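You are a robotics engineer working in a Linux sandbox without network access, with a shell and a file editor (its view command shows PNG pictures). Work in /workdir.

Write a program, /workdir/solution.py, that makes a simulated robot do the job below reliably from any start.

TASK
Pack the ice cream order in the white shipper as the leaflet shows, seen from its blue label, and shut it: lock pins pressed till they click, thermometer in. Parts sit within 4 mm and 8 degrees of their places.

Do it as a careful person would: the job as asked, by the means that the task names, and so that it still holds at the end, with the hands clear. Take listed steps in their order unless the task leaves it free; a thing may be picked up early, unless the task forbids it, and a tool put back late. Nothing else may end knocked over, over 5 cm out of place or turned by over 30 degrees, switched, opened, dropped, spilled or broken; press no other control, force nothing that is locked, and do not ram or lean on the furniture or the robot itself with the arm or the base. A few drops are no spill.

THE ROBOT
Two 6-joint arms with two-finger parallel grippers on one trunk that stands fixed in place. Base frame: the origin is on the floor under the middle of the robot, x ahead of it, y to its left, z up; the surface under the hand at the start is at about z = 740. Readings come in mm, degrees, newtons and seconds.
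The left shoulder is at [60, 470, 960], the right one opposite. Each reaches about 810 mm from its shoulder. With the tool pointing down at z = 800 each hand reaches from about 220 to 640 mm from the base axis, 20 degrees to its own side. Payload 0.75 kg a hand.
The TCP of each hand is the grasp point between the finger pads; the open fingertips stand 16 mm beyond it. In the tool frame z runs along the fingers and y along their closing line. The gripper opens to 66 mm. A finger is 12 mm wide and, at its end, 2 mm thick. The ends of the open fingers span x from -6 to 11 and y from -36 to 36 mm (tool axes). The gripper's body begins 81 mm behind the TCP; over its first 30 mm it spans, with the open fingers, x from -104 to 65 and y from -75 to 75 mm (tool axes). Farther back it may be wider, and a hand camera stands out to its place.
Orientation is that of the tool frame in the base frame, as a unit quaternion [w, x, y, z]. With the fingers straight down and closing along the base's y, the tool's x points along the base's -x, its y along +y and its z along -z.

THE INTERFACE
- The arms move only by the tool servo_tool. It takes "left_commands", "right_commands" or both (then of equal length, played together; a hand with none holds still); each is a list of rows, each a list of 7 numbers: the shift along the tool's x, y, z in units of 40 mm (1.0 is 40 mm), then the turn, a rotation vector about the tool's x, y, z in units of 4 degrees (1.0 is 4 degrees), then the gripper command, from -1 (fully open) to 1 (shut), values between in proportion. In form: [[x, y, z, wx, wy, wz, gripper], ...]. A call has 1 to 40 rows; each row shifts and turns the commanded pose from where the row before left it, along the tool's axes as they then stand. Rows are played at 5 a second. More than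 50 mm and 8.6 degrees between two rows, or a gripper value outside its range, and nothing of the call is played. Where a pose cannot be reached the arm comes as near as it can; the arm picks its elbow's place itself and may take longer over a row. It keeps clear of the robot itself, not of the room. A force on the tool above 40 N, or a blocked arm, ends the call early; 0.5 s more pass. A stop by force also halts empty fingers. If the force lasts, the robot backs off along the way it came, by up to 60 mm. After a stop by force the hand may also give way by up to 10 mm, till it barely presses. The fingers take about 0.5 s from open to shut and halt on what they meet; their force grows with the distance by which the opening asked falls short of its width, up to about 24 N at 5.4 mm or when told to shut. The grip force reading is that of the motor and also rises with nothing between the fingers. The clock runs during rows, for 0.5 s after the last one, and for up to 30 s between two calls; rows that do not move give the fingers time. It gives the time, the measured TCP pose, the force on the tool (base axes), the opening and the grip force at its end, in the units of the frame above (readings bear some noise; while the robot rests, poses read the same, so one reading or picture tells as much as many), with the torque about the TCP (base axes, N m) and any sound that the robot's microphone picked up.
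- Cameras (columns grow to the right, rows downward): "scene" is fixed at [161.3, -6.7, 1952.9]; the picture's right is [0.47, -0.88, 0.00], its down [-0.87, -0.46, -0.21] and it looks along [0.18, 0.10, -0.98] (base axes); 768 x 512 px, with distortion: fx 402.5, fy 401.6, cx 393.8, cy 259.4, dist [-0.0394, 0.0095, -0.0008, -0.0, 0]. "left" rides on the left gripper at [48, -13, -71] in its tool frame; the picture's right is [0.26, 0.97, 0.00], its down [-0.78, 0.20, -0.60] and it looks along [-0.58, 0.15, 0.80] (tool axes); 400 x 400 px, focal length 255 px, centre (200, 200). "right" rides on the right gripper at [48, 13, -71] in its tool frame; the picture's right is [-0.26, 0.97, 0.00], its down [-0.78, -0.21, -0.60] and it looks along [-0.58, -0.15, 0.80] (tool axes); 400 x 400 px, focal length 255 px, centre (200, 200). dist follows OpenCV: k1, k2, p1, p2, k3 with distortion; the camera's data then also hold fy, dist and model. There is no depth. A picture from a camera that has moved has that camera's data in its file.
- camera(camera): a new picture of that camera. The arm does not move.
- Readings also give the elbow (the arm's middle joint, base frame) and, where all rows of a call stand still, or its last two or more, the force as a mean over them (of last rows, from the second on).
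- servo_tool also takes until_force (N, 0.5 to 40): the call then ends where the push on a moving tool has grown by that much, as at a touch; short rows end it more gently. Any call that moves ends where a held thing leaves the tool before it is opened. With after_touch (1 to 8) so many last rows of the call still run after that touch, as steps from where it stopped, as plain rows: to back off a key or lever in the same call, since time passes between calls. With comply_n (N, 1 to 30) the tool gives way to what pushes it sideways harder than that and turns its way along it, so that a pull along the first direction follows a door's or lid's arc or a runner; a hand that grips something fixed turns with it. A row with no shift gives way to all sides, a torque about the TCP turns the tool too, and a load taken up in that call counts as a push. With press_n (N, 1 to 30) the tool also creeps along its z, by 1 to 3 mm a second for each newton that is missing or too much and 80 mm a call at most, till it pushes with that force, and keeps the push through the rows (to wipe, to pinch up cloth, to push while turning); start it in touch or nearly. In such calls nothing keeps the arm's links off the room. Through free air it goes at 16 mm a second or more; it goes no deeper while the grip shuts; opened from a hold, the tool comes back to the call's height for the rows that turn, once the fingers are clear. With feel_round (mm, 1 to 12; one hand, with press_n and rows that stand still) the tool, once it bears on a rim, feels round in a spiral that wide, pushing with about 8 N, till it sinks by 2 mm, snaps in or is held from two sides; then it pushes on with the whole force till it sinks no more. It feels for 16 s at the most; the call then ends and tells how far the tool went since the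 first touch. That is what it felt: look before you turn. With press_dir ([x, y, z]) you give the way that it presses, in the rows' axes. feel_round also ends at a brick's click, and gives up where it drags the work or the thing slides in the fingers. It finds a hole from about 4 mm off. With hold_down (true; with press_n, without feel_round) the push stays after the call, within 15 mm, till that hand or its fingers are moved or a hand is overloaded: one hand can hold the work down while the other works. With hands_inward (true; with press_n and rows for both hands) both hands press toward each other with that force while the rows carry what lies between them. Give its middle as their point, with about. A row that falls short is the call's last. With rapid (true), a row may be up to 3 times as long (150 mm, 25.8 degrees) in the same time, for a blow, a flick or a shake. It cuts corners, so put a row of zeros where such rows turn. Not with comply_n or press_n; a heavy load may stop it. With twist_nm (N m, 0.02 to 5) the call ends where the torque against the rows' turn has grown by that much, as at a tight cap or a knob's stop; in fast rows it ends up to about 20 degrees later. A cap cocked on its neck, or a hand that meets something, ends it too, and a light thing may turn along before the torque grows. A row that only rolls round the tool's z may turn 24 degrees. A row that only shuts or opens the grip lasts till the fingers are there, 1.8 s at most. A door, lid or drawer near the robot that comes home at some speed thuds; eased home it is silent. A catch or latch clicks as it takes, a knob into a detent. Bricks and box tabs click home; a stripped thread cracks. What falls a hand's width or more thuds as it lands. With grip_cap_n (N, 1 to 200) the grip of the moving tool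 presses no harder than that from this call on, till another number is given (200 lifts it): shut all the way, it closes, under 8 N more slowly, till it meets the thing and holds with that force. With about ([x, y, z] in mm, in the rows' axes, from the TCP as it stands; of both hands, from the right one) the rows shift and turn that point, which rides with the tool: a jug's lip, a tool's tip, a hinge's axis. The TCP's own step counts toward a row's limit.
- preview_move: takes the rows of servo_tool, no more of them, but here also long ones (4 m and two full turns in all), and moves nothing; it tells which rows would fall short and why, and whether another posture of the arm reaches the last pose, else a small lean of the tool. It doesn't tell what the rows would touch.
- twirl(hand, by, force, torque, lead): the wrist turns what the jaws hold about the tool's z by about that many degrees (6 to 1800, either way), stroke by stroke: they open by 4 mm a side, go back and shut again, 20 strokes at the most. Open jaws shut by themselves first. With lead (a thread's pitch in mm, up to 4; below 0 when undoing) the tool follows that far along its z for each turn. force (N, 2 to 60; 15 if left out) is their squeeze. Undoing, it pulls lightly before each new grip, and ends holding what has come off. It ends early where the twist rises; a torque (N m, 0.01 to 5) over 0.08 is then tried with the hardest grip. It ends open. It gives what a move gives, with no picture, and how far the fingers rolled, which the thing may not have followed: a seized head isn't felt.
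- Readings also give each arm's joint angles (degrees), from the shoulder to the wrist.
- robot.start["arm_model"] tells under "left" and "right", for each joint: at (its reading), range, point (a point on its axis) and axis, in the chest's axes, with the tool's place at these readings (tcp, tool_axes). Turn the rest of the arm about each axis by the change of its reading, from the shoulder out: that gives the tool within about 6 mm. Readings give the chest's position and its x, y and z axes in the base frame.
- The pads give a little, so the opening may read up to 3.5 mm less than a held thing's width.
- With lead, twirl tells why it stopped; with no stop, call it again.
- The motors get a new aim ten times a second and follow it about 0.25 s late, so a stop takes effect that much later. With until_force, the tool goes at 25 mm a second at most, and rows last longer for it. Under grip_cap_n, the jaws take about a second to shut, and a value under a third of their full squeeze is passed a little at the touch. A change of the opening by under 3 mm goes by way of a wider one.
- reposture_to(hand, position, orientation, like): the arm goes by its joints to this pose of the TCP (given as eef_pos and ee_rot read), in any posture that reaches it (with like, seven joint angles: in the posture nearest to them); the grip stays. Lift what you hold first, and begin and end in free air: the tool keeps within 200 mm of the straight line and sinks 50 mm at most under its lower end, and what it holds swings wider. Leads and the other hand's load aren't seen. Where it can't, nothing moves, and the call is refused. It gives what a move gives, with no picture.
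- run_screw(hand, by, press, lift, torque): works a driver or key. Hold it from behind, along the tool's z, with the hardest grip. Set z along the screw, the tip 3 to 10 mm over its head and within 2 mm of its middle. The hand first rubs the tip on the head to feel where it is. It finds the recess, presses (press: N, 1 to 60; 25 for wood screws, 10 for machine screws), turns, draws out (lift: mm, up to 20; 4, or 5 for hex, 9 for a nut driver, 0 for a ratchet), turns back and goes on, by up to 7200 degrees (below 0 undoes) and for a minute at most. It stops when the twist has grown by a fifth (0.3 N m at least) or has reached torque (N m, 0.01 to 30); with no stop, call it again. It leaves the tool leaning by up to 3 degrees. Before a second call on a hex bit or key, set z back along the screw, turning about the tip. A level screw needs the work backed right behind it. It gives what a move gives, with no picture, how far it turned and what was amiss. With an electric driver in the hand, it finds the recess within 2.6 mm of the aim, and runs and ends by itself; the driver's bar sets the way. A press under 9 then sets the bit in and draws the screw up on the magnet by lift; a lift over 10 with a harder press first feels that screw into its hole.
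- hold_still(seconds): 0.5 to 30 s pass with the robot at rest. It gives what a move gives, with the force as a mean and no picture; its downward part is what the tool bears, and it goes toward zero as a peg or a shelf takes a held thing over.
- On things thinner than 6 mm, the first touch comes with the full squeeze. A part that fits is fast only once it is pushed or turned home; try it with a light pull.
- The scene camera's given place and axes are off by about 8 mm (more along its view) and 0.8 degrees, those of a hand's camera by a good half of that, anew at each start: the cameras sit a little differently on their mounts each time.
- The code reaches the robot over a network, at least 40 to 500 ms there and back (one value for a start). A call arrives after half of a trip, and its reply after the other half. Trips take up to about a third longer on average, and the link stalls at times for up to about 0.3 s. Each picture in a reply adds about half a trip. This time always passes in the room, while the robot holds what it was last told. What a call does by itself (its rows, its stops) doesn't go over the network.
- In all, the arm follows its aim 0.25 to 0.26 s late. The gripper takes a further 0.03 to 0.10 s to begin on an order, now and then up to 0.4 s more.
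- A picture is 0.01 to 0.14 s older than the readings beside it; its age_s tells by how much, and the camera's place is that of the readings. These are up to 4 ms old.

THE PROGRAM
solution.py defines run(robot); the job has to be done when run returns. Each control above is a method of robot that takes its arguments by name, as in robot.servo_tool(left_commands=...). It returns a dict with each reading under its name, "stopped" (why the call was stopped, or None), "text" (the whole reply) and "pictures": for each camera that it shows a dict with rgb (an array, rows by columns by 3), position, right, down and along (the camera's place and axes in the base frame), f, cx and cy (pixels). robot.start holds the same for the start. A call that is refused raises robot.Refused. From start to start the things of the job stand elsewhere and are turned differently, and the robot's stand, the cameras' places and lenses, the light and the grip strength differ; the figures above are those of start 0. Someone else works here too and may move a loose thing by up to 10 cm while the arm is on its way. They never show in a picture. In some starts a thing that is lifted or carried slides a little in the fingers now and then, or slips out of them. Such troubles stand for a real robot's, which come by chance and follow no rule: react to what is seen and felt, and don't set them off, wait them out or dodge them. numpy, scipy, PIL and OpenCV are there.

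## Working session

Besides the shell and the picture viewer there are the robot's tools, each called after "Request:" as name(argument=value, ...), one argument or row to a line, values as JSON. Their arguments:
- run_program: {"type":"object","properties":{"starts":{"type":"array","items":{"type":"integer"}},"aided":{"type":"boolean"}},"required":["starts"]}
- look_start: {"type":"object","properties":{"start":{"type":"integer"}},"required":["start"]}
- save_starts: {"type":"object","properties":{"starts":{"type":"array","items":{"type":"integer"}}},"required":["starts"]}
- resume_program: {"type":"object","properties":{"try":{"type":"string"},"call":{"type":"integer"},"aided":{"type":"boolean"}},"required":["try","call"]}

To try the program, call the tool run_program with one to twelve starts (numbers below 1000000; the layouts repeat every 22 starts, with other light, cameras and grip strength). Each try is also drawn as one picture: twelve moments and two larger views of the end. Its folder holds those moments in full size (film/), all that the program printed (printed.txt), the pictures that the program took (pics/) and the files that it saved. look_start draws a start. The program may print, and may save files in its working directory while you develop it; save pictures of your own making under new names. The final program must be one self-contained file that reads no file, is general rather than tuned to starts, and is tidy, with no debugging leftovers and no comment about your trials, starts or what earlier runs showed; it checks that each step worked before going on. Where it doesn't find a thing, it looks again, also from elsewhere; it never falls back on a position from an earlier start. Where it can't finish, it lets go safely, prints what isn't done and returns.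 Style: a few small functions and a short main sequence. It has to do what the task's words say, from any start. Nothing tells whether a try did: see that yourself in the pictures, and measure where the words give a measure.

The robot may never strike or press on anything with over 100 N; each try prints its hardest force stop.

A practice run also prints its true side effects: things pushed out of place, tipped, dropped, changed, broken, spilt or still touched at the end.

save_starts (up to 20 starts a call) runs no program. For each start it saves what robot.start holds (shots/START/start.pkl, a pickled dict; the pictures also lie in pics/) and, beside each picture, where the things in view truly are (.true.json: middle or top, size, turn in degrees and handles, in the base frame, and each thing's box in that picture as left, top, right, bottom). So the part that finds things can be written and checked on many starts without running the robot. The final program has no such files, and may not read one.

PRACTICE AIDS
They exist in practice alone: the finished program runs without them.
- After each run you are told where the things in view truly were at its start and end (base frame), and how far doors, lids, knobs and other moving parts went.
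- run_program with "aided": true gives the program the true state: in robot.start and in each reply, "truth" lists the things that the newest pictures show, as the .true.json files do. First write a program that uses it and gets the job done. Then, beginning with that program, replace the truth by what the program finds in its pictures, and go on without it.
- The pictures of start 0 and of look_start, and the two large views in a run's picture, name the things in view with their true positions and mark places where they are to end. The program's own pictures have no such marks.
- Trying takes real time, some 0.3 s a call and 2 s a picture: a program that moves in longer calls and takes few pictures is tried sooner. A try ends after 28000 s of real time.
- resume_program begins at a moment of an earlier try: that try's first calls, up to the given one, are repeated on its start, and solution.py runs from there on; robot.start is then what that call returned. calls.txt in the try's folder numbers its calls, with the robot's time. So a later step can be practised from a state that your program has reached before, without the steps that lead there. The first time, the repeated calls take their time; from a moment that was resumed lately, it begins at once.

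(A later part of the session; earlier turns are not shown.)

```bash
cd /workdir; ls; wc -l src/*
```

```text
build.sh
dev
mont.py
old
pics
runs
shots
solution.py
src
start0
tmp
   126 src/a_geometry.py
   219 src/b_shapes.py
    87 src/c_kinds.py
    89 src/d_belief.py
   277 src/e_vision.py
   160 src/f_arm.py
   138 src/g_world.py
   145 src/h_moves.py
   313 src/i_find.py
   132 src/j_plan.py
   278 src/k_skills.py
   129 src/l_drag.py
   116 src/z_main.py
  2209 total
```

```bash
cd /workdir; cat src/k_skills.py | head -420
```

```text
# ---------------------------------------------------------------- picking up and putting down

ENDWISE = at(np.array([-16, 0, 16]))


def stand_off(world, arm, pose):
    """A pose back from a grasp, where the wide open fingers are clear of everything."""
    back = pose @ at(z=-30)
    return raised(arm, back, max(35, 15 - world.terrain().gap(carry(back, finger_points(OPEN)), 12)))


def lose(thing, why):
    """Marks a thing, or what it is seated in, as lost."""
    while thing.home:
        thing = thing.parent
    thing.put(thing.pose)
    thing.found = False
    raise Trouble(f"the {thing.name} {why}")


def reconsider(world, thing, views, guesses, doubt):
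    """Tries other poses for a thing that the views show only in part, and takes one that suits them clearly better."""
    belief, before, screens = world.belief, thing.pose, world.parts(thing)

    def rated(bonus):
        shares = [fit(view, thing, screens, 2) or 0 for view in views]
        return sum(np.square(shares)) + bonus, belief.mean, belief.cov, thing.base

    if any(view.shows(thing, PLAIN) is False for view in views):
        states = [rated(0.15)]
        for guess, order in itertools.product(guesses, itertools.permutations(views)):
            belief.mean, belief.cov = map(np.copy, states[0][1:3])
            thing.put(guess, thing.parent)
            doubt()
            if max(fit(view, thing, screens, MATCH) or 0 for view in order) > 0.65:
                states.append(rated(-norm(to_step(inv(before) @ thing.pose)) / 400))
        _, belief.mean, belief.cov, thing.base = max(states, key=lambda state: state[0])
        note("reconsidered", thing.name, [view.shares.get(thing) and round(float(view.shares[thing]), 2) for view in views], to_step(inv(before) @ thing.pose))  #D


def confirm(world, arm, thing):
    """A view of a thing, which has to be where it is believed to be."""
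    view = world.look(arm)
    if view.shows(thing) is False:
        thing.loosen(8, 3, thing.kind.tips)
        view = world.look(arm)
        if not view.shows(thing):
            lose(thing, "has moved")
    return view


def check_hold(arm):
    """Makes sure that the fingers still hold the thing."""
    if not -3.9 < arm.width - arm.grasp.width < 3 or arm.width < 0.6:
        thing, arm.held = arm.held, None
        lose(thing, "is not in the hand")


def allow_slip(arm, amount):
    arm.held.doubt(amount * np.array([2, 0.2, 2, 0.5, 4, 0.3]), arm.pose @ PADS)


def approach(world, arm, thing, grasp):
    """Brings the open hand close above a grasp, and looks at the thing twice on the way."""
    arm.opening, arm.work = OPEN, thing
    travel(world, arm, stand_off(world, arm, thing.pose @ grasp.pose))
    thing.loosen(2, 1)
    view = confirm(world, arm, thing)
    reconsider(world, thing, [view], thing.pose @ ENDWISE, lambda: thing.loosen(7, 3, thing.kind.tips))
    arm.opening = min(grasp.width + grasp.slack, OPEN)
    arm.slide(raised(arm, thing.pose @ grasp.pose, 28))
    thing.loosen(1, 0.5)
    confirm(world, arm, thing)


def seize(world, arm, thing, grasp):
    """Shuts the fingers on a thing, keeping their tips off the surface beneath it."""
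    approach(world, arm, thing, grasp)
    pose, floor = thing.pose @ grasp.pose, min(world.terrain(thing).height(thing.middle), TABLE + 8)
    sunk = floor + 2 - carry(pose, finger_points(arm.opening))[:, Z].min()
    arm.settle(raised(arm, pose, np.clip(sunk, 0, 4)), 1.2, 8)
    note("at grasp", to_step(inv(thing.pose @ grasp.pose) @ arm.pose), arm.joints.round())  #D
    arm.grip(min(grasp.width + 8, arm.opening))
    arm.grip(0)
    note("gripped", arm.width)  #D


def withdraw(world, arm):
    """Opens a little and draws the hand clear."""
    arm.grip(arm.width + 9)
    arm.held = None
    arm.slide(raised(arm, arm.pose, 26), 6)
    arm.slide(stand_off(world, arm, arm.pose), 20)
    arm.grip(OPEN)


def take(world, arm, thing, grasp):
    """Lifts a thing, which the fingers centre between them and which rides with the hand from then on."""
    seize(world, arm, thing, grasp)
    pads = grasp.pose @ PADS
    slip = to_step(inv(thing.pose @ pads) @ arm.pose @ PADS) * [1, 0, 1, 0, 1, 0]
    thing.put(arm.pose @ PADS @ inv(pads @ to_pose(slip)), arm)
    thing.doubt([1, 0.3, 1, 0.8, 1, 0.5], arm.pose @ PADS)
    arm.held, arm.grasp, thing.clicked = thing, grasp, False
    check_hold(arm)
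    arm.slide(raised(arm, arm.pose, 18), 5)
    check_hold(arm)


def witness(world, arm):
    """Has the other arm look at what this one holds, from the side and slantwise to the fingers' closing line."""
    def dislike(sights, _=None):
        return 14 * abs(sights[..., Z] + 0.6) + 4 * abs(abs(unit(sights[..., :2]) @ arm.pose[:2, Y]) - 0.65)

    other, point = arm.other, (arm.held.middle + arm.held.pose[:3, 3]) / 2
    sight, distance = point - other.camera.pose[:3, 3], max(290, 2.1 * arm.held.shape.radius)
    aside = norm(unit(sight) - other.pose[:3, :3] @ unit(FOCUS - other.camera.local[:3, 3]))
    if aside < 0.2 and abs(norm(sight) - distance) < 110 and dislike(unit(sight)) < 2.5:
        return world.look(other)
    return inspect(world, point, distance, dislike)


def measure(world, arm, place, again=False):
    """Looks how the held thing stands to a place; with both hands' cameras where it has to fit into something."""
    check_hold(arm)
    allow_slip(arm, 0.4 if again else 1)
    views = []
    if place.host:
        place.host.loosen(2, 1)
        views.append(world.look(arm.other) if again else witness(world, arm))
    views.append(world.look(arm))
    swings = arm.pose @ PADS @ about(Y, range(-60, 61, 20)) @ inv(PADS) @ arm.held.local
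    reconsider(world, arm.held, views, [*swings, *arm.held.pose @ ENDWISE], lambda: allow_slip(arm, 2.5))
    if place.host and not any(view.shows(place.host) for view in views):
        confirm(world, arm, place.host)


def wiggle(arm, pose, size):
    """Bears down lightly with the held thing while circling and twisting it about a pose."""
    beat = np.arange(1, 29) * np.pi / 3.5
    swell = size * np.sin(beat / 8)
    poses = pose @ at(swell * np.cos(beat), swell * np.sin(beat)) @ about(Z, 0.4 * swell * np.sin(0.6 * beat))
    arm.follow([solve_joints(arm.side, holding(arm, pose)) for pose in poses], False, 1.7 * size)


def lower(arm, goal, slack=0.0):
    """Lets the held thing down to a pose step by step, and works it in where it catches sooner than the slack allows."""
    thing, lead = arm.held, np.zeros(3)
    sizes = [1.2, 1.8] if thing.kind in PEGS else [2, 3, 4, 5]
    for _ in range(40):
        height = (thing.pose - goal)[Z, 3]
        aim = at(z=height - 6 if height > 8 else 0) @ goal
        arm.slide(holding(arm, at(*lead) @ aim), 3.5, learn=False)
        left = (thing.pose - goal)[Z, 3]
        note("lower", to_step(inv(goal) @ thing.pose), lead)  #D
        caught = lead[Z] < -2 and left > height - 1.2
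        if left < 2 or caught and left < slack:
            return True
        if caught and not sizes:
            break
        if caught:
            wiggle(arm, at(z=left) @ goal, sizes.pop(0))
            note("wiggled", to_step(inv(goal) @ thing.pose))  #D
        lead = np.clip(lead - (thing.pose - aim)[:3, 3] / 2, [-1.5, -1.5, -3], 1.5) * (not caught)
    return False


def set_in(world, arm, place, spin):
    """Takes the held thing along the way into a place; tells whether it got there."""
    thing = arm.held
    stations = [place.pose @ station @ spin for station in place.entry] or [at(z=place.depth + 5) @ place.pose @ spin]
    arm.settle(holding(arm, stations[0]), 1.0 if place.host else 3.0)
    note("over", to_step(inv(stations[0]) @ thing.pose), "in hand", to_step(thing.local @ arm.grasp.pose), arm.joints.round())  #D
    if not all(lower(arm, station) for station in stations[1:]):
        return False
    if thing.kind in (LONG, SHORT) and place.entry:
        measure(world, arm, place, again=True)
        note("entered", to_step(inv(place.pose @ spin) @ thing.pose))  #D
        if abs(thing.pose[Z, X]) > 0.028:
            return False
    return lower(arm, at(z=place.drop) @ place.pose @ spin, 9)


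def release(world, arm, place, pose):
    """Lets go of the held thing and looks whether it has come to rest at about this pose."""
    thing = arm.held
    check_hold(arm)
    thing.put(pose, place.host)
    thing.loosen(2.5, 3, 2.5)
    withdraw(world, arm)
    if place.host:
        place.host.loosen(1.5, 0.7)
        world.look(arm.other)
    confirm(world, arm, thing)


def put(world, arm, place, spin):
    """Carries the held thing to a place, lines it up by sight and sets it in."""
    def over(height):
        return holding(arm, at(z=place.depth + height) @ place.pose @ spin)

    def line_up(again):
        measure(world, arm, place, again)
        if abs(to_step(arm.held.local @ inv(hold))[4]) > 12:
            raise Trouble(f"the {arm.held.name} has swung in the fingers")

    hold = arm.held.local
    travel(world, arm, over(22))
    for _ in range(4):
        line_up(False)
        if place.host:
            arm.slide(over(12))
            line_up(True)
        if set_in(world, arm, place, spin):
            return release(world, arm, place, place.pose @ spin)
        arm.slide(over(22), 6)
    raise Trouble(f"the {arm.held.name} does not go in")


def bring(world, thing, goals):
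    """Gets a thing to one of the places, in several moves if need be, and tells to which."""
    for _ in range(6):
        checkpoint(world, thing.name)  #D
        if thing.parent in world.arms:
            arm, stops = thing.parent, detours(world, thing, goals, [thing.parent])
            put(world, arm, *cheapest_stop(world, arm, stops | last_resorts(world, arm)))
        near = min(goals, key=lambda goal: goal.misfit(thing.pose))
        if near.misfit(thing.pose)[0] < 12 and not near.holds(thing):
            thing.loosen(2, 2, 2)
            inspect(world, thing.middle, 150 + thing.shape.radius, aslant)
        if near.holds(thing):
            return near
        arm, grasp, stops = plan(world, thing, goals)
        take(world, arm, thing, grasp)
        put(world, arm, *cheapest_stop(world, arm, stops))
    raise Trouble(f"the {thing.name} does not stay in its place")


def set_aside(world, thing, arms):
    terrain = Terrain(world.parts(thing) + world.reserved)
    places = [place for place in free_places(world, thing, arms) if handy(world, thing.kind, place.pose, terrain)]
    if not places:
        raise Trouble(f"there is no room to set the {thing.name} down")
    bring(world, thing, places)


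def bear_down(arm, pin, end):
    """Pushes the fingertips toward a pose, firmly at least, and harder till the pin clicks or they slip off it."""
    arm.slide(end, 2, learn=False)
    for push in (4, 7, 10, 13, 16, 19, 22):
        miss = (arm.pose - end)[:3, 3]
        if (push <= 10 or not pin.clicked) and norm(miss[:2]) < 8 and miss[Z] > -4:
            arm.follow([solve_joints(arm.side, end)], False, push)
            note("pressed", push, (arm.pose - end)[:3, 3])  #D
    arm.slide(raised(arm, end, 18), 6, learn=False)


def press_home(world, pin, seat):
    """Presses a pin that stands in its hole home with the shut fingers; one that will not click is taken out."""
    for _ in range(3):
        costs = {arm: options(arm, PIN, PRESSES, pin.pose, 28, world.terrain(pin), SLACK)[1] for arm in world.arms}
        arm = min(costs, key=lambda arm: costs[arm].min())
        touch = cheapest_grasp(pin, costs[arm], PRESSES)
        approach(world, arm, pin, touch)
        arm.grip(1)
        arm.settle(raised(arm, pin.pose @ touch.pose, 5), 1.2, 8)
        home = at(z=(seat.pose - pin.pose)[Z, 3]) @ pin.pose
        bear_down(arm, pin, raised(arm, home @ touch.pose, -1))
        pin.put(home if pin.clicked else pin.pose, seat.host)
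        pin.loosen(1, 1, 3)
        withdraw(world, arm)
        confirm(world, arm, pin)
        if pin.clicked:
            return
    set_aside(world, pin, [arm])
    raise Trouble("the lock pin does not click")
```

```bash
cd /workdir; cat src/z_main.py | head -320; cat build.sh
```

```text
# ---------------------------------------------------------------- the job

def take_stock(world):
    """Draws the empty hands clear, and finds again what is lost or no longer shows in its place."""
    for arm in world.arms:
        if arm.held:
            with contextlib.suppress(Trouble):
                check_hold(arm)
        if not arm.held and arm.opening < OPEN:
            withdraw(world, arm)
    world.look()
    for thing in world.things:
        if not thing.found or thing.misses > 1 and not thing.home and thing.parent not in world.arms:
            note("STOCK", thing.name, thing.found, thing.misses)  #D
            find_again(world, thing)


def review(world):
    """Looks over the packed parts; those that do not sit right are to be done again."""
    packed = [thing for thing in world.things if thing.home]
    for thing in packed:
        thing.loosen(1, 1, 1)
    views = [inspect(world, point, 300) for point in carry(world.shipper.pose, [(-70, 0, 80), (70, 0, 80)])]
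    for thing in packed:
        note("review", thing.name, *thing.home.misfit(thing.pose), [view.shares.get(thing) and round(float(view.shares[thing]), 2) for view in views])  #D
        if all(view.shows(thing, MISS) is False for view in views):
            thing.home, thing.found = None, False
        elif any(view.shows(thing) for view in views) and not thing.home.holds(thing, 1.3):
            thing.home = None
    return all(thing.home for thing in packed)


def secure_pins(world):
    """Puts pins that balance on their tips right beside a tray into the rack's sockets, lest a nudge topple them."""
    for pin in world.pins:
        tip = pin.pose[:3, 3]
        if pin.pose[Z, Z] > 0.9 and tip[Z] < TABLE + 4 < world.terrain(pin).height(tip, 10):
            if sockets := free_sockets(world, pin):
                with contextlib.suppress(Unreachable):
                    bring(world, pin, sockets)


def prepare(world, kinds):
    """Makes ready to pack things of these kinds."""
    for arm in world.arms:
        if arm.held and arm.held.kind not in kinds:
            set_aside(world, arm.held, [arm])
    if not (world.left.held or world.right.held or world.lid.parent):
        secure_pins(world)
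    draw_near(world)
    if LID in kinds and not world.lid.parent:
        make_room(world, [world.shipper.pose])


def fill(world, seats):
    """Puts the part that is nearest to hand in one of the seats."""
    kinds = [seat.kind for seat in seats]
    prepare(world, kinds)
    spare = [thing for thing in world.things if not thing.home and thing.kind in kinds]
    spare.sort(key=lambda thing: (thing.parent not in world.arms, abs(thing.middle - world.shipper.middle)[Y]))
    for thing in spare:
        with contextlib.suppress(Unreachable):
            seat = bring(world, thing, [seat for seat in seats if seat.kind is thing.kind])
            thing.put(thing.pose, seat.host)
            thing.loosen(1, 1, 1)
            if thing.kind is PIN:
                press_home(world, thing, seat)
            thing.home, world.left.shunned, world.right.shunned = seat, [], []
            verdict(world, thing, thing.home)  #D
            return
    raise Trouble(f"the {spare[0].name} cannot be grasped as it lies")


def advance(world):
    """Does the next bit of the job; tells whether all is done and checked."""
    if not world.room:
        survey(world)
    take_stock(world)
    for seats in filter(None, map(world.open_seats, world.steps)):
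        if seats[0].kind is not LID or world.lid.parent or review(world):
            fill(world, seats)
        return False
    return review(world)


def clear_hands(world):
    """Sets down what is still held, and takes the hands away."""
    for arm in world.arms * 3:
        with contextlib.suppress(Trouble, world.robot.Refused):
            if arm.held:
                set_aside(world, arm.held, [arm])
            if arm.opening < OPEN:
                withdraw(world, arm)
    for arm in world.arms:
        with contextlib.suppress(Trouble, world.robot.Refused):
            step_back(world, arm)


def run(robot):
    robot = Logged(robot)  #D
    world, tries, done = World(robot), collections.Counter(), False
    resume(robot, world)  #D
    while not done and tries[len(world.open_seats())] < 8:
        tries[len(world.open_seats())] += 1
        try:
            done = advance(world)
        except (Trouble, robot.Refused) as trouble:
            print(f"Mishap: {trouble}.")
            for arm in world.arms:
                arm.shunned.append(arm.angles)
            note("MISHAP", trouble)  #D
            checkpoint(world, "mishap")  #D
    clear_hands(world)
    parts = [thing.name for thing in world.things if not thing.home and any(seat.kind is thing.kind for seat in world.seats)]
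    print("The order is packed and shut." if done else f"Not done: {', '.join(parts) or 'the last check'}.")
    finish(world)  #D
#!/bin/bash
# ./build.sh        -> solution.py with development hooks (notes.txt, d/ snapshots)
# ./build.sh final  -> clean solution.py (lines ending in #D dropped)
cd /workdir
if [ "$1" = final ]; then cat src/*.py | grep -v '#D$' > solution.py; else cat src/*.py dev/hooks.py > solution.py; echo "RESUME = '$1'" >> solution.py; fi
python -c "import ast;ast.parse(open('solution.py').read())" && wc -l solution.py
```

```bash
cd /workdir; cat src/i_find.py
```

```text
# ---------------------------------------------------------------- finding things

AREA = (np.array([210.0, -720.0]), np.array([810.0, 880.0]))


def laden(world, thing):
    """The shape of a thing together with all that rides on it."""
    load = [Solid(*np.split(carry(part.local, solid.corners), 2), solid.colour)
            for part in world.things if part.parent is thing for solid in part.shape.solids]
    return Shape(thing.shape.solids + load) if load else thing.shape


def resting_poses(terrain, stance, yaws, area, tile, stride):
    """Groups of poses, tile by tile and yaw by yaw, in which a thing may rest in an area."""
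    steps = grid(*[np.arange(0, tile, stride)] * 2)
    for corner in grid(*(np.arange(low, high, tile) for low, high in zip(*area))):
        spots = corner + steps
        heights = terrain.height(spots[:, None] + grid([-3, 3], [-3, 3])).min(1)
        for yaw in yaws:
            yield at(*spots.T, heights) @ about(Z, yaw) @ stance


def yaws_for(kind, stance, step):
    """The yaws that make a difference to a thing in a stance."""
    return np.arange(0, 360 / len(kind.spins) if abs(stance[Z, Z]) > 0.9 else 360, step)


def fittings(world, kind):
    """The poses in which a thing would sit in a socket or a seat."""
    return ([world.rack.pose @ socket for socket in kind.sockets]
            + [seat.pose for seat in world.open_seats() if seat.kind is kind and world.room])


def oddness(world, thing, pose):
    """How far a thing with this pose would hover, or stick in the table or in other things, unless it is in a hole."""
    def gap(shape, place):
        return min(shape.distance(carry(inv(place) @ pose, thing.shape.points)).min(),
                   thing.shape.distance(carry(inv(pose) @ place, shape.points)).min())

    height = carry(pose, thing.shape.corners)[:, Z].min() - TABLE
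    if pose[Z, Z] > 0.9 and any(norm((fitting - pose)[:2, 3]) < 10 for fitting in fittings(world, thing.kind)):
        return -height
    return abs(min(height, *itertools.starmap(gap, world.parts(thing))))


def haunts(world, kind, area):
    """For each stance, the groups of poses in which a thing may be in an area."""
    terrain, extras = world.terrain(), [pose[None] for pose in fittings(world, kind)]
    for stance in kind.stances:
        yaws = yaws_for(kind, stance, 24 if kind.shape.radius < 50 else 10)
        yield [*resting_poses(terrain, stance, yaws, area, 210, 10), *extras]
        extras = []


def tumbles(thing, pose):
    """Groups of poses, turn by turn, in which a thing that fell may lie askew near a pose."""
    shape, is_round = thing.shape, thing.kind.spins == ROUND
    spots = carry(pose, shape.middle) + grid(range(-3, 4), range(-3, 4), range(-3, 7)) * (9 + shape.radius / 40)
    for base in [pose] if is_round else [pose, thing.pose]:
        for way, tilt, yaw in RANDOM.uniform(-1, 1, (250, 3)) * [90, 50, 180 if is_round else 15]:
            turn = about(Z, way) @ about(X, tilt) @ about(Z, yaw - way) @ at(*-carry(base, shape.middle)) @ base
            yield at(*spots[spots[:, Z] + carry(turn, shape.corners)[:, Z].min() > TABLE - 10].T) @ turn


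def polish(world, thing, rating, pose, views):
    """Fits a rough pose to earlier views; gives a better rating and the better pose."""
    belief, screens = world.belief, world.parts(thing)
    before = belief.mean.copy(), belief.cov.copy(), thing.base, thing.parent
    for view in views:
        view.camera = Tripod(view.pose)
    for size in (6, 3):
        thing.put(pose)
        thing.doubt(size * np.repeat([1, 50 / thing.shape.radius], 3), at(*thing.middle))
        for view in views:
            fit(view, thing, screens, 0.4)
            thing.doubt([1, 1, 1, 0, 0, 0], np.eye(4))
        pose = thing.pose
    shares = [share for view in views if (share := fit(view, thing, screens, 2)) is not None]
    belief.mean, belief.cov, thing.base, thing.parent = before
    return (rating + sum(shares) / (len(shares) + 0.3)) / 2 - max(oddness(world, thing, pose) - 3, 0) / 60, pose


def apart(world, thing, finds):
    """The finds whose place is taken neither by another thing nor by an earlier find."""
    taken = world.parts()
    for rating, pose in finds:
        if all(shape.distance(carry(inv(place) @ pose, thing.shape.bulk)) > 1.5 for shape, place in taken):
            taken.append((thing.shape, pose))
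            yield rating, pose


def fallen_near(world, thing, views, finds):
    """Polished finds, upright or askew, near the best of some rough ones."""
    for find in finds[:3 // len(thing.kind.stances)]:
        askew = hunt(views, thing.shape, tumbles(thing, find[1]), np.ones(6))
        for rating, pose in [find] + [other for other in askew if oddness(world, thing, other[1]) < 16][:4]:
            yield polish(world, thing, rating, pose, views)


def sift(thing, finds):
    """The finds, best first, without those that are much the same as a better one."""
    kept = []
    for rating, pose in sorted(finds, key=lambda find: -find[0]):
        if all(max(Place(thing.kind, None, other, 0).misfit(pose)) > 15 for _, other in kept):
            kept.append((rating, pose))
    return kept


def candidates(world, thing, views, area):
    """Likely poses of a lost thing in an area, best first, with their ratings."""
    finds = []
    for view in views:
        view.discount(world.parts())
    for groups in haunts(world, thing.kind, area):
        rough = list(apart(world, thing, hunt(views, laden(world, thing), groups)))
        if thing.kind.tips and world.room and area is not AREA:
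            rough = list(fallen_near(world, thing, views, rough))
        finds = sift(thing, finds + rough)
        if finds and finds[0][0] > 0.35 and area is AREA:
            break
    note("candidates", thing.name, *[(round(float(r), 2), carry(p, thing.shape.middle).round(), round(float(np.degrees(np.arccos(np.clip(p[2, 2], -1, 1)))))) for r, p in finds[:3]], [getattr(v, "number", 0) for v in views][:4])  #D
    return finds


def headed(pose, heading):
    """The pose, turned about if its x runs against the heading."""
    return pose @ about(Z, 180) if pose[:3, X] @ heading < 0 else pose


def examine(world, thing, pose):
    """Looks closely whether a thing has about this pose, twice if it is easily mistaken; gives the views."""
    if len(thing.kind.spins) == 1:
        pose = headed(pose, thing.pose[:3, X])
    tricky = thing.kind in PEGS or pose[Z, Z] < 0.9 or bool(world.room and thing.kind.tips)
    thing.put(pose)
    thing.loosen(6, 5, thing.kind.tips)
    thing.doubt([0, 0, 4 * tricky, 0, 0, 0], np.eye(4))
    thing.found, sights, views = True, [], []

    def sameness(lines, joints):
        return aslant(lines, joints) + sum(8 * np.exp(-3 * norm(lines - sight, axis=1)) for sight in sights)

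    for least in (0.62, 0.62) if tricky else (MATCH,):
        if thing.found:
            views.append(inspect(world, thing.middle, 150 + thing.shape.radius, sameness))
            sights.append(unit(thing.middle - views[-1].pose[:3, 3]))
            thing.found = bool(views[-1].shows(thing, least))
    if thing.kind in PEGS and oddness(world, thing, thing.pose) > 14:
        thing.found = False
    return views


def find(world, thing, views, area):
    """Examines the likeliest places of a thing, and what lies around them, till one proves right."""
    last, earlier = thing.pose, [] if area is AREA else views
    for _, pose in candidates(world, thing, views, area)[:3]:
        fresh, spot = examine(world, thing, pose), thing.middle[:2]
        if not thing.found:
            for rating, nearby in candidates(world, thing, earlier + fresh, (spot - 210, spot + 200))[:1]:
                if rating > 0.3:
                    examine(world, thing, nearby)
        if thing.found:
            return
    thing.put(last)


def find_again(world, thing):
    """Searches for a thing in its last place, then near that, then all over the table."""
    last = np.r_[np.clip(thing.middle[:2], *AREA), TABLE]
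    fall = max(world.terrain(thing).gap(carry(thing.pose, thing.shape.corners), 0), 0)
    views = examine(world, thing, at(z=-fall) @ thing.pose) if thing.middle[Z] > TABLE else []
    if views and not thing.found:
        views += [inspect(world, last, 380), inspect(world, last, 380, aslant)]
        find(world, thing, views, (last[:2] - 210, last[:2] + 200))
    for dislike in (from_above, aslant):
        if not thing.found:
            views = [inspect(world, point, 400, dislike) for point in grid([350, 550], range(-400, 700, 250), [TABLE])]
            for arm in world.arms:
                (step_back if arm.held else park)(world, arm)
            find(world, thing, [world.look()] + views, AREA)
    if not thing.found:
        raise Trouble(f"the {thing.name} is not to be found")


def find_furniture(world, view):
    """Finds the shipper, the lid and the two trays, with what stands in their slots."""
    for thing, load, slots in ((world.lid, [], []), (world.shipper, [], []),
                               (world.rack, world.dividers, RACK_SLOTS), (world.tray, world.bricks, TRAY_SLOTS)):
        for part, slot in zip(load, slots):
            part.put(thing.pose @ slot, thing)
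            part.loosen(1.5, 0.5)
            part.found = True
        thing.shape = laden(world, thing)
        groups = resting_poses(Terrain([]), np.eye(4), range(0, 360 if load else 180, 12), AREA, 315, 15)
        thing.put(headed(hunt([view], thing.shape, groups)[0][1], thing.heading))
        thing.loosen(25, 3)
        thing.found = (fit(view, thing, [], 0.3) or 0) >= 0.3
        thing.shape = thing.kind.shape
        note("furniture", thing.name, thing.found, to_step(thing.pose))  #D


def fit_fingers(world, arm):
    """Learns how a hand's camera sits on its mount from where it sees the fingers."""
    fingers, view = Thing(world.belief, "fingers", Kind(fingers_shape(arm.width))), world.picture(arm, masked=False)
    fingers.put(arm.pose, arm)

    def share(ahead, least=2.0):
        belief.mean = prior + ties * (ahead - prior[depth])
        return fit(view, fingers, [], least) or 0

    belief, depth = world.belief, arm.camera.slot.start + Z
    prior, ties = belief.mean, belief.cov[depth] / belief.cov[depth, depth]
    fitted = share(max(range(-24, 25, 6), key=share), 0.92) >= 0.92
    belief.mean = belief.mean if fitted else prior
    note("fingers", fitted, world.belief.mean[arm.camera.slot])  #D
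    return fitted


def calibrate(world, arm, points):
    """Learns the errors of an arm and its camera from views of the points in varied postures."""
    views, postures, fitted = [], [], False

    def sameness(sights, joints):
        return from_above(sights, joints) / 2 + sum(
            3 * np.exp(-norm((joints - other)[:, 3:] / [25, 25, 70], axis=1)) for other in postures)

    for point in points:
        _, pose = viewpoint(world, arm, point, 380, sameness)
        if pose is not None:
            travel(world, arm, pose)
            fitted = fitted or fit_fingers(world, arm)
            views.append(world.look(arm))
            postures.append(arm.joints)
    note("offset", world.belief.mean[arm.offset], np.sqrt(np.diag(world.belief.cov))[arm.offset], world.belief.mean[arm.camera.slot])  #D
    return views


def check_rack(world, views):
    """Makes sure, by close views, that the rack's two ends have not been mistaken for each other."""
    rack = world.rack
    same, turned = (polish(world, rack, 0, pose, views)[0] for pose in rack.pose @ about(Z, [0, 180]))
    note("rack", same, turned)  #D
    if turned > same:
        rack.heading = -rack.pose[:3, X]
        raise Trouble("the divider rack stands the other way round")


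def check_views(world, *series):
    """Makes sure that each series of views matches well on the whole, and each large part in some view."""
    views = sum(series, [])
    typical = [np.median([0] + [share for view in own for share in view.shares.values() if share]) for own in series]
    best = [max((view.shares.get(thing) or 0 for view in views), default=0)
            for thing in (world.shipper, world.lid, *world.dividers, *world.bricks)]
    if min(typical + best) < world.demand:
        world.demand -= 0.06
        raise Trouble("the first pictures do not agree")


def label_odds(world, turn):
    """How blue the label's place is with the shipper's frame turned so; undecided if it cannot be seen."""
    def dislike(sights, joints):
        return 6 * norm(sights - unit(pose[:3, :3] @ [0, 1, -1]), axis=1) + 20 * (sights @ pose[:3, Y] < 0.2)

    pose = world.shipper.pose @ turn
    view = inspect(world, carry(pose, LABEL.middle), 280, dislike)
    pose = world.shipper.pose @ turn
    if unit(carry(pose, LABEL.middle) - view.pose[:3, 3]) @ pose[:3, Y] < 0.15:
        return 0.25
    return Marks(view, LABEL, pose, world.parts()).tint(view, pose, 0.25)


def find_label(world):
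    """Turns the shipper's frame so that the blue label is on its -y side."""
    shipper = world.shipper
    near, far = sorted(about(Z, [0, 180]), key=lambda turn: -(shipper.pose @ turn)[:2, Y].sum())
    odds = label_odds(world, near)
    note("label", odds)  #D
    if odds < 0.5:
        odds -= label_odds(world, far)
        note("label", odds)  #D
    if abs(odds) < 0.15:
        raise Trouble("the shipper's label is not to be seen")
    shipper.put(shipper.pose @ (near if odds > 0 else far))
    shipper.loosen(3, 1)


def survey(world):
    """Finds everything, and learns the arms' errors on the way."""
    world.belief.forget()
    for thing in world.things:
        thing.found = False
    for arm in world.arms:
        arm.take_command()
        park(world, arm)
    scene = world.picture()
    find_furniture(world, scene)
    shipper, rack, tray = world.shipper.middle, world.rack.pose, world.tray.pose
    left = calibrate(world, world.left, [shipper, world.lid.middle, shipper,
                                         *carry(rack, [(130, 0, 0), (-50, 0, 0), (-230, 0, 0)])])
    check_rack(world, left[-3:])
    step_back(world, world.left)
    right = calibrate(world, world.right, carry(tray, [(50, 100, 40), (50, 0, 40), (0, 200, 40), (-100, 80, 0),
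                                                       (-100, -150, 0), (100, -200, 0)]))
    check_views(world, left, right)
    scene.pose = world.scene.pose
    for thing in world.things:
        if not thing.found:
            find(world, thing, [scene] + left[-3:] + right[-3:], AREA)
    find_label(world)
    corners = np.vstack([carry(thing.pose, thing.shape.corners) for thing in world.things[:4]])[:, :2]
    world.room = corners.min(0), np.array([BACK, corners[:, Y].max()])
```

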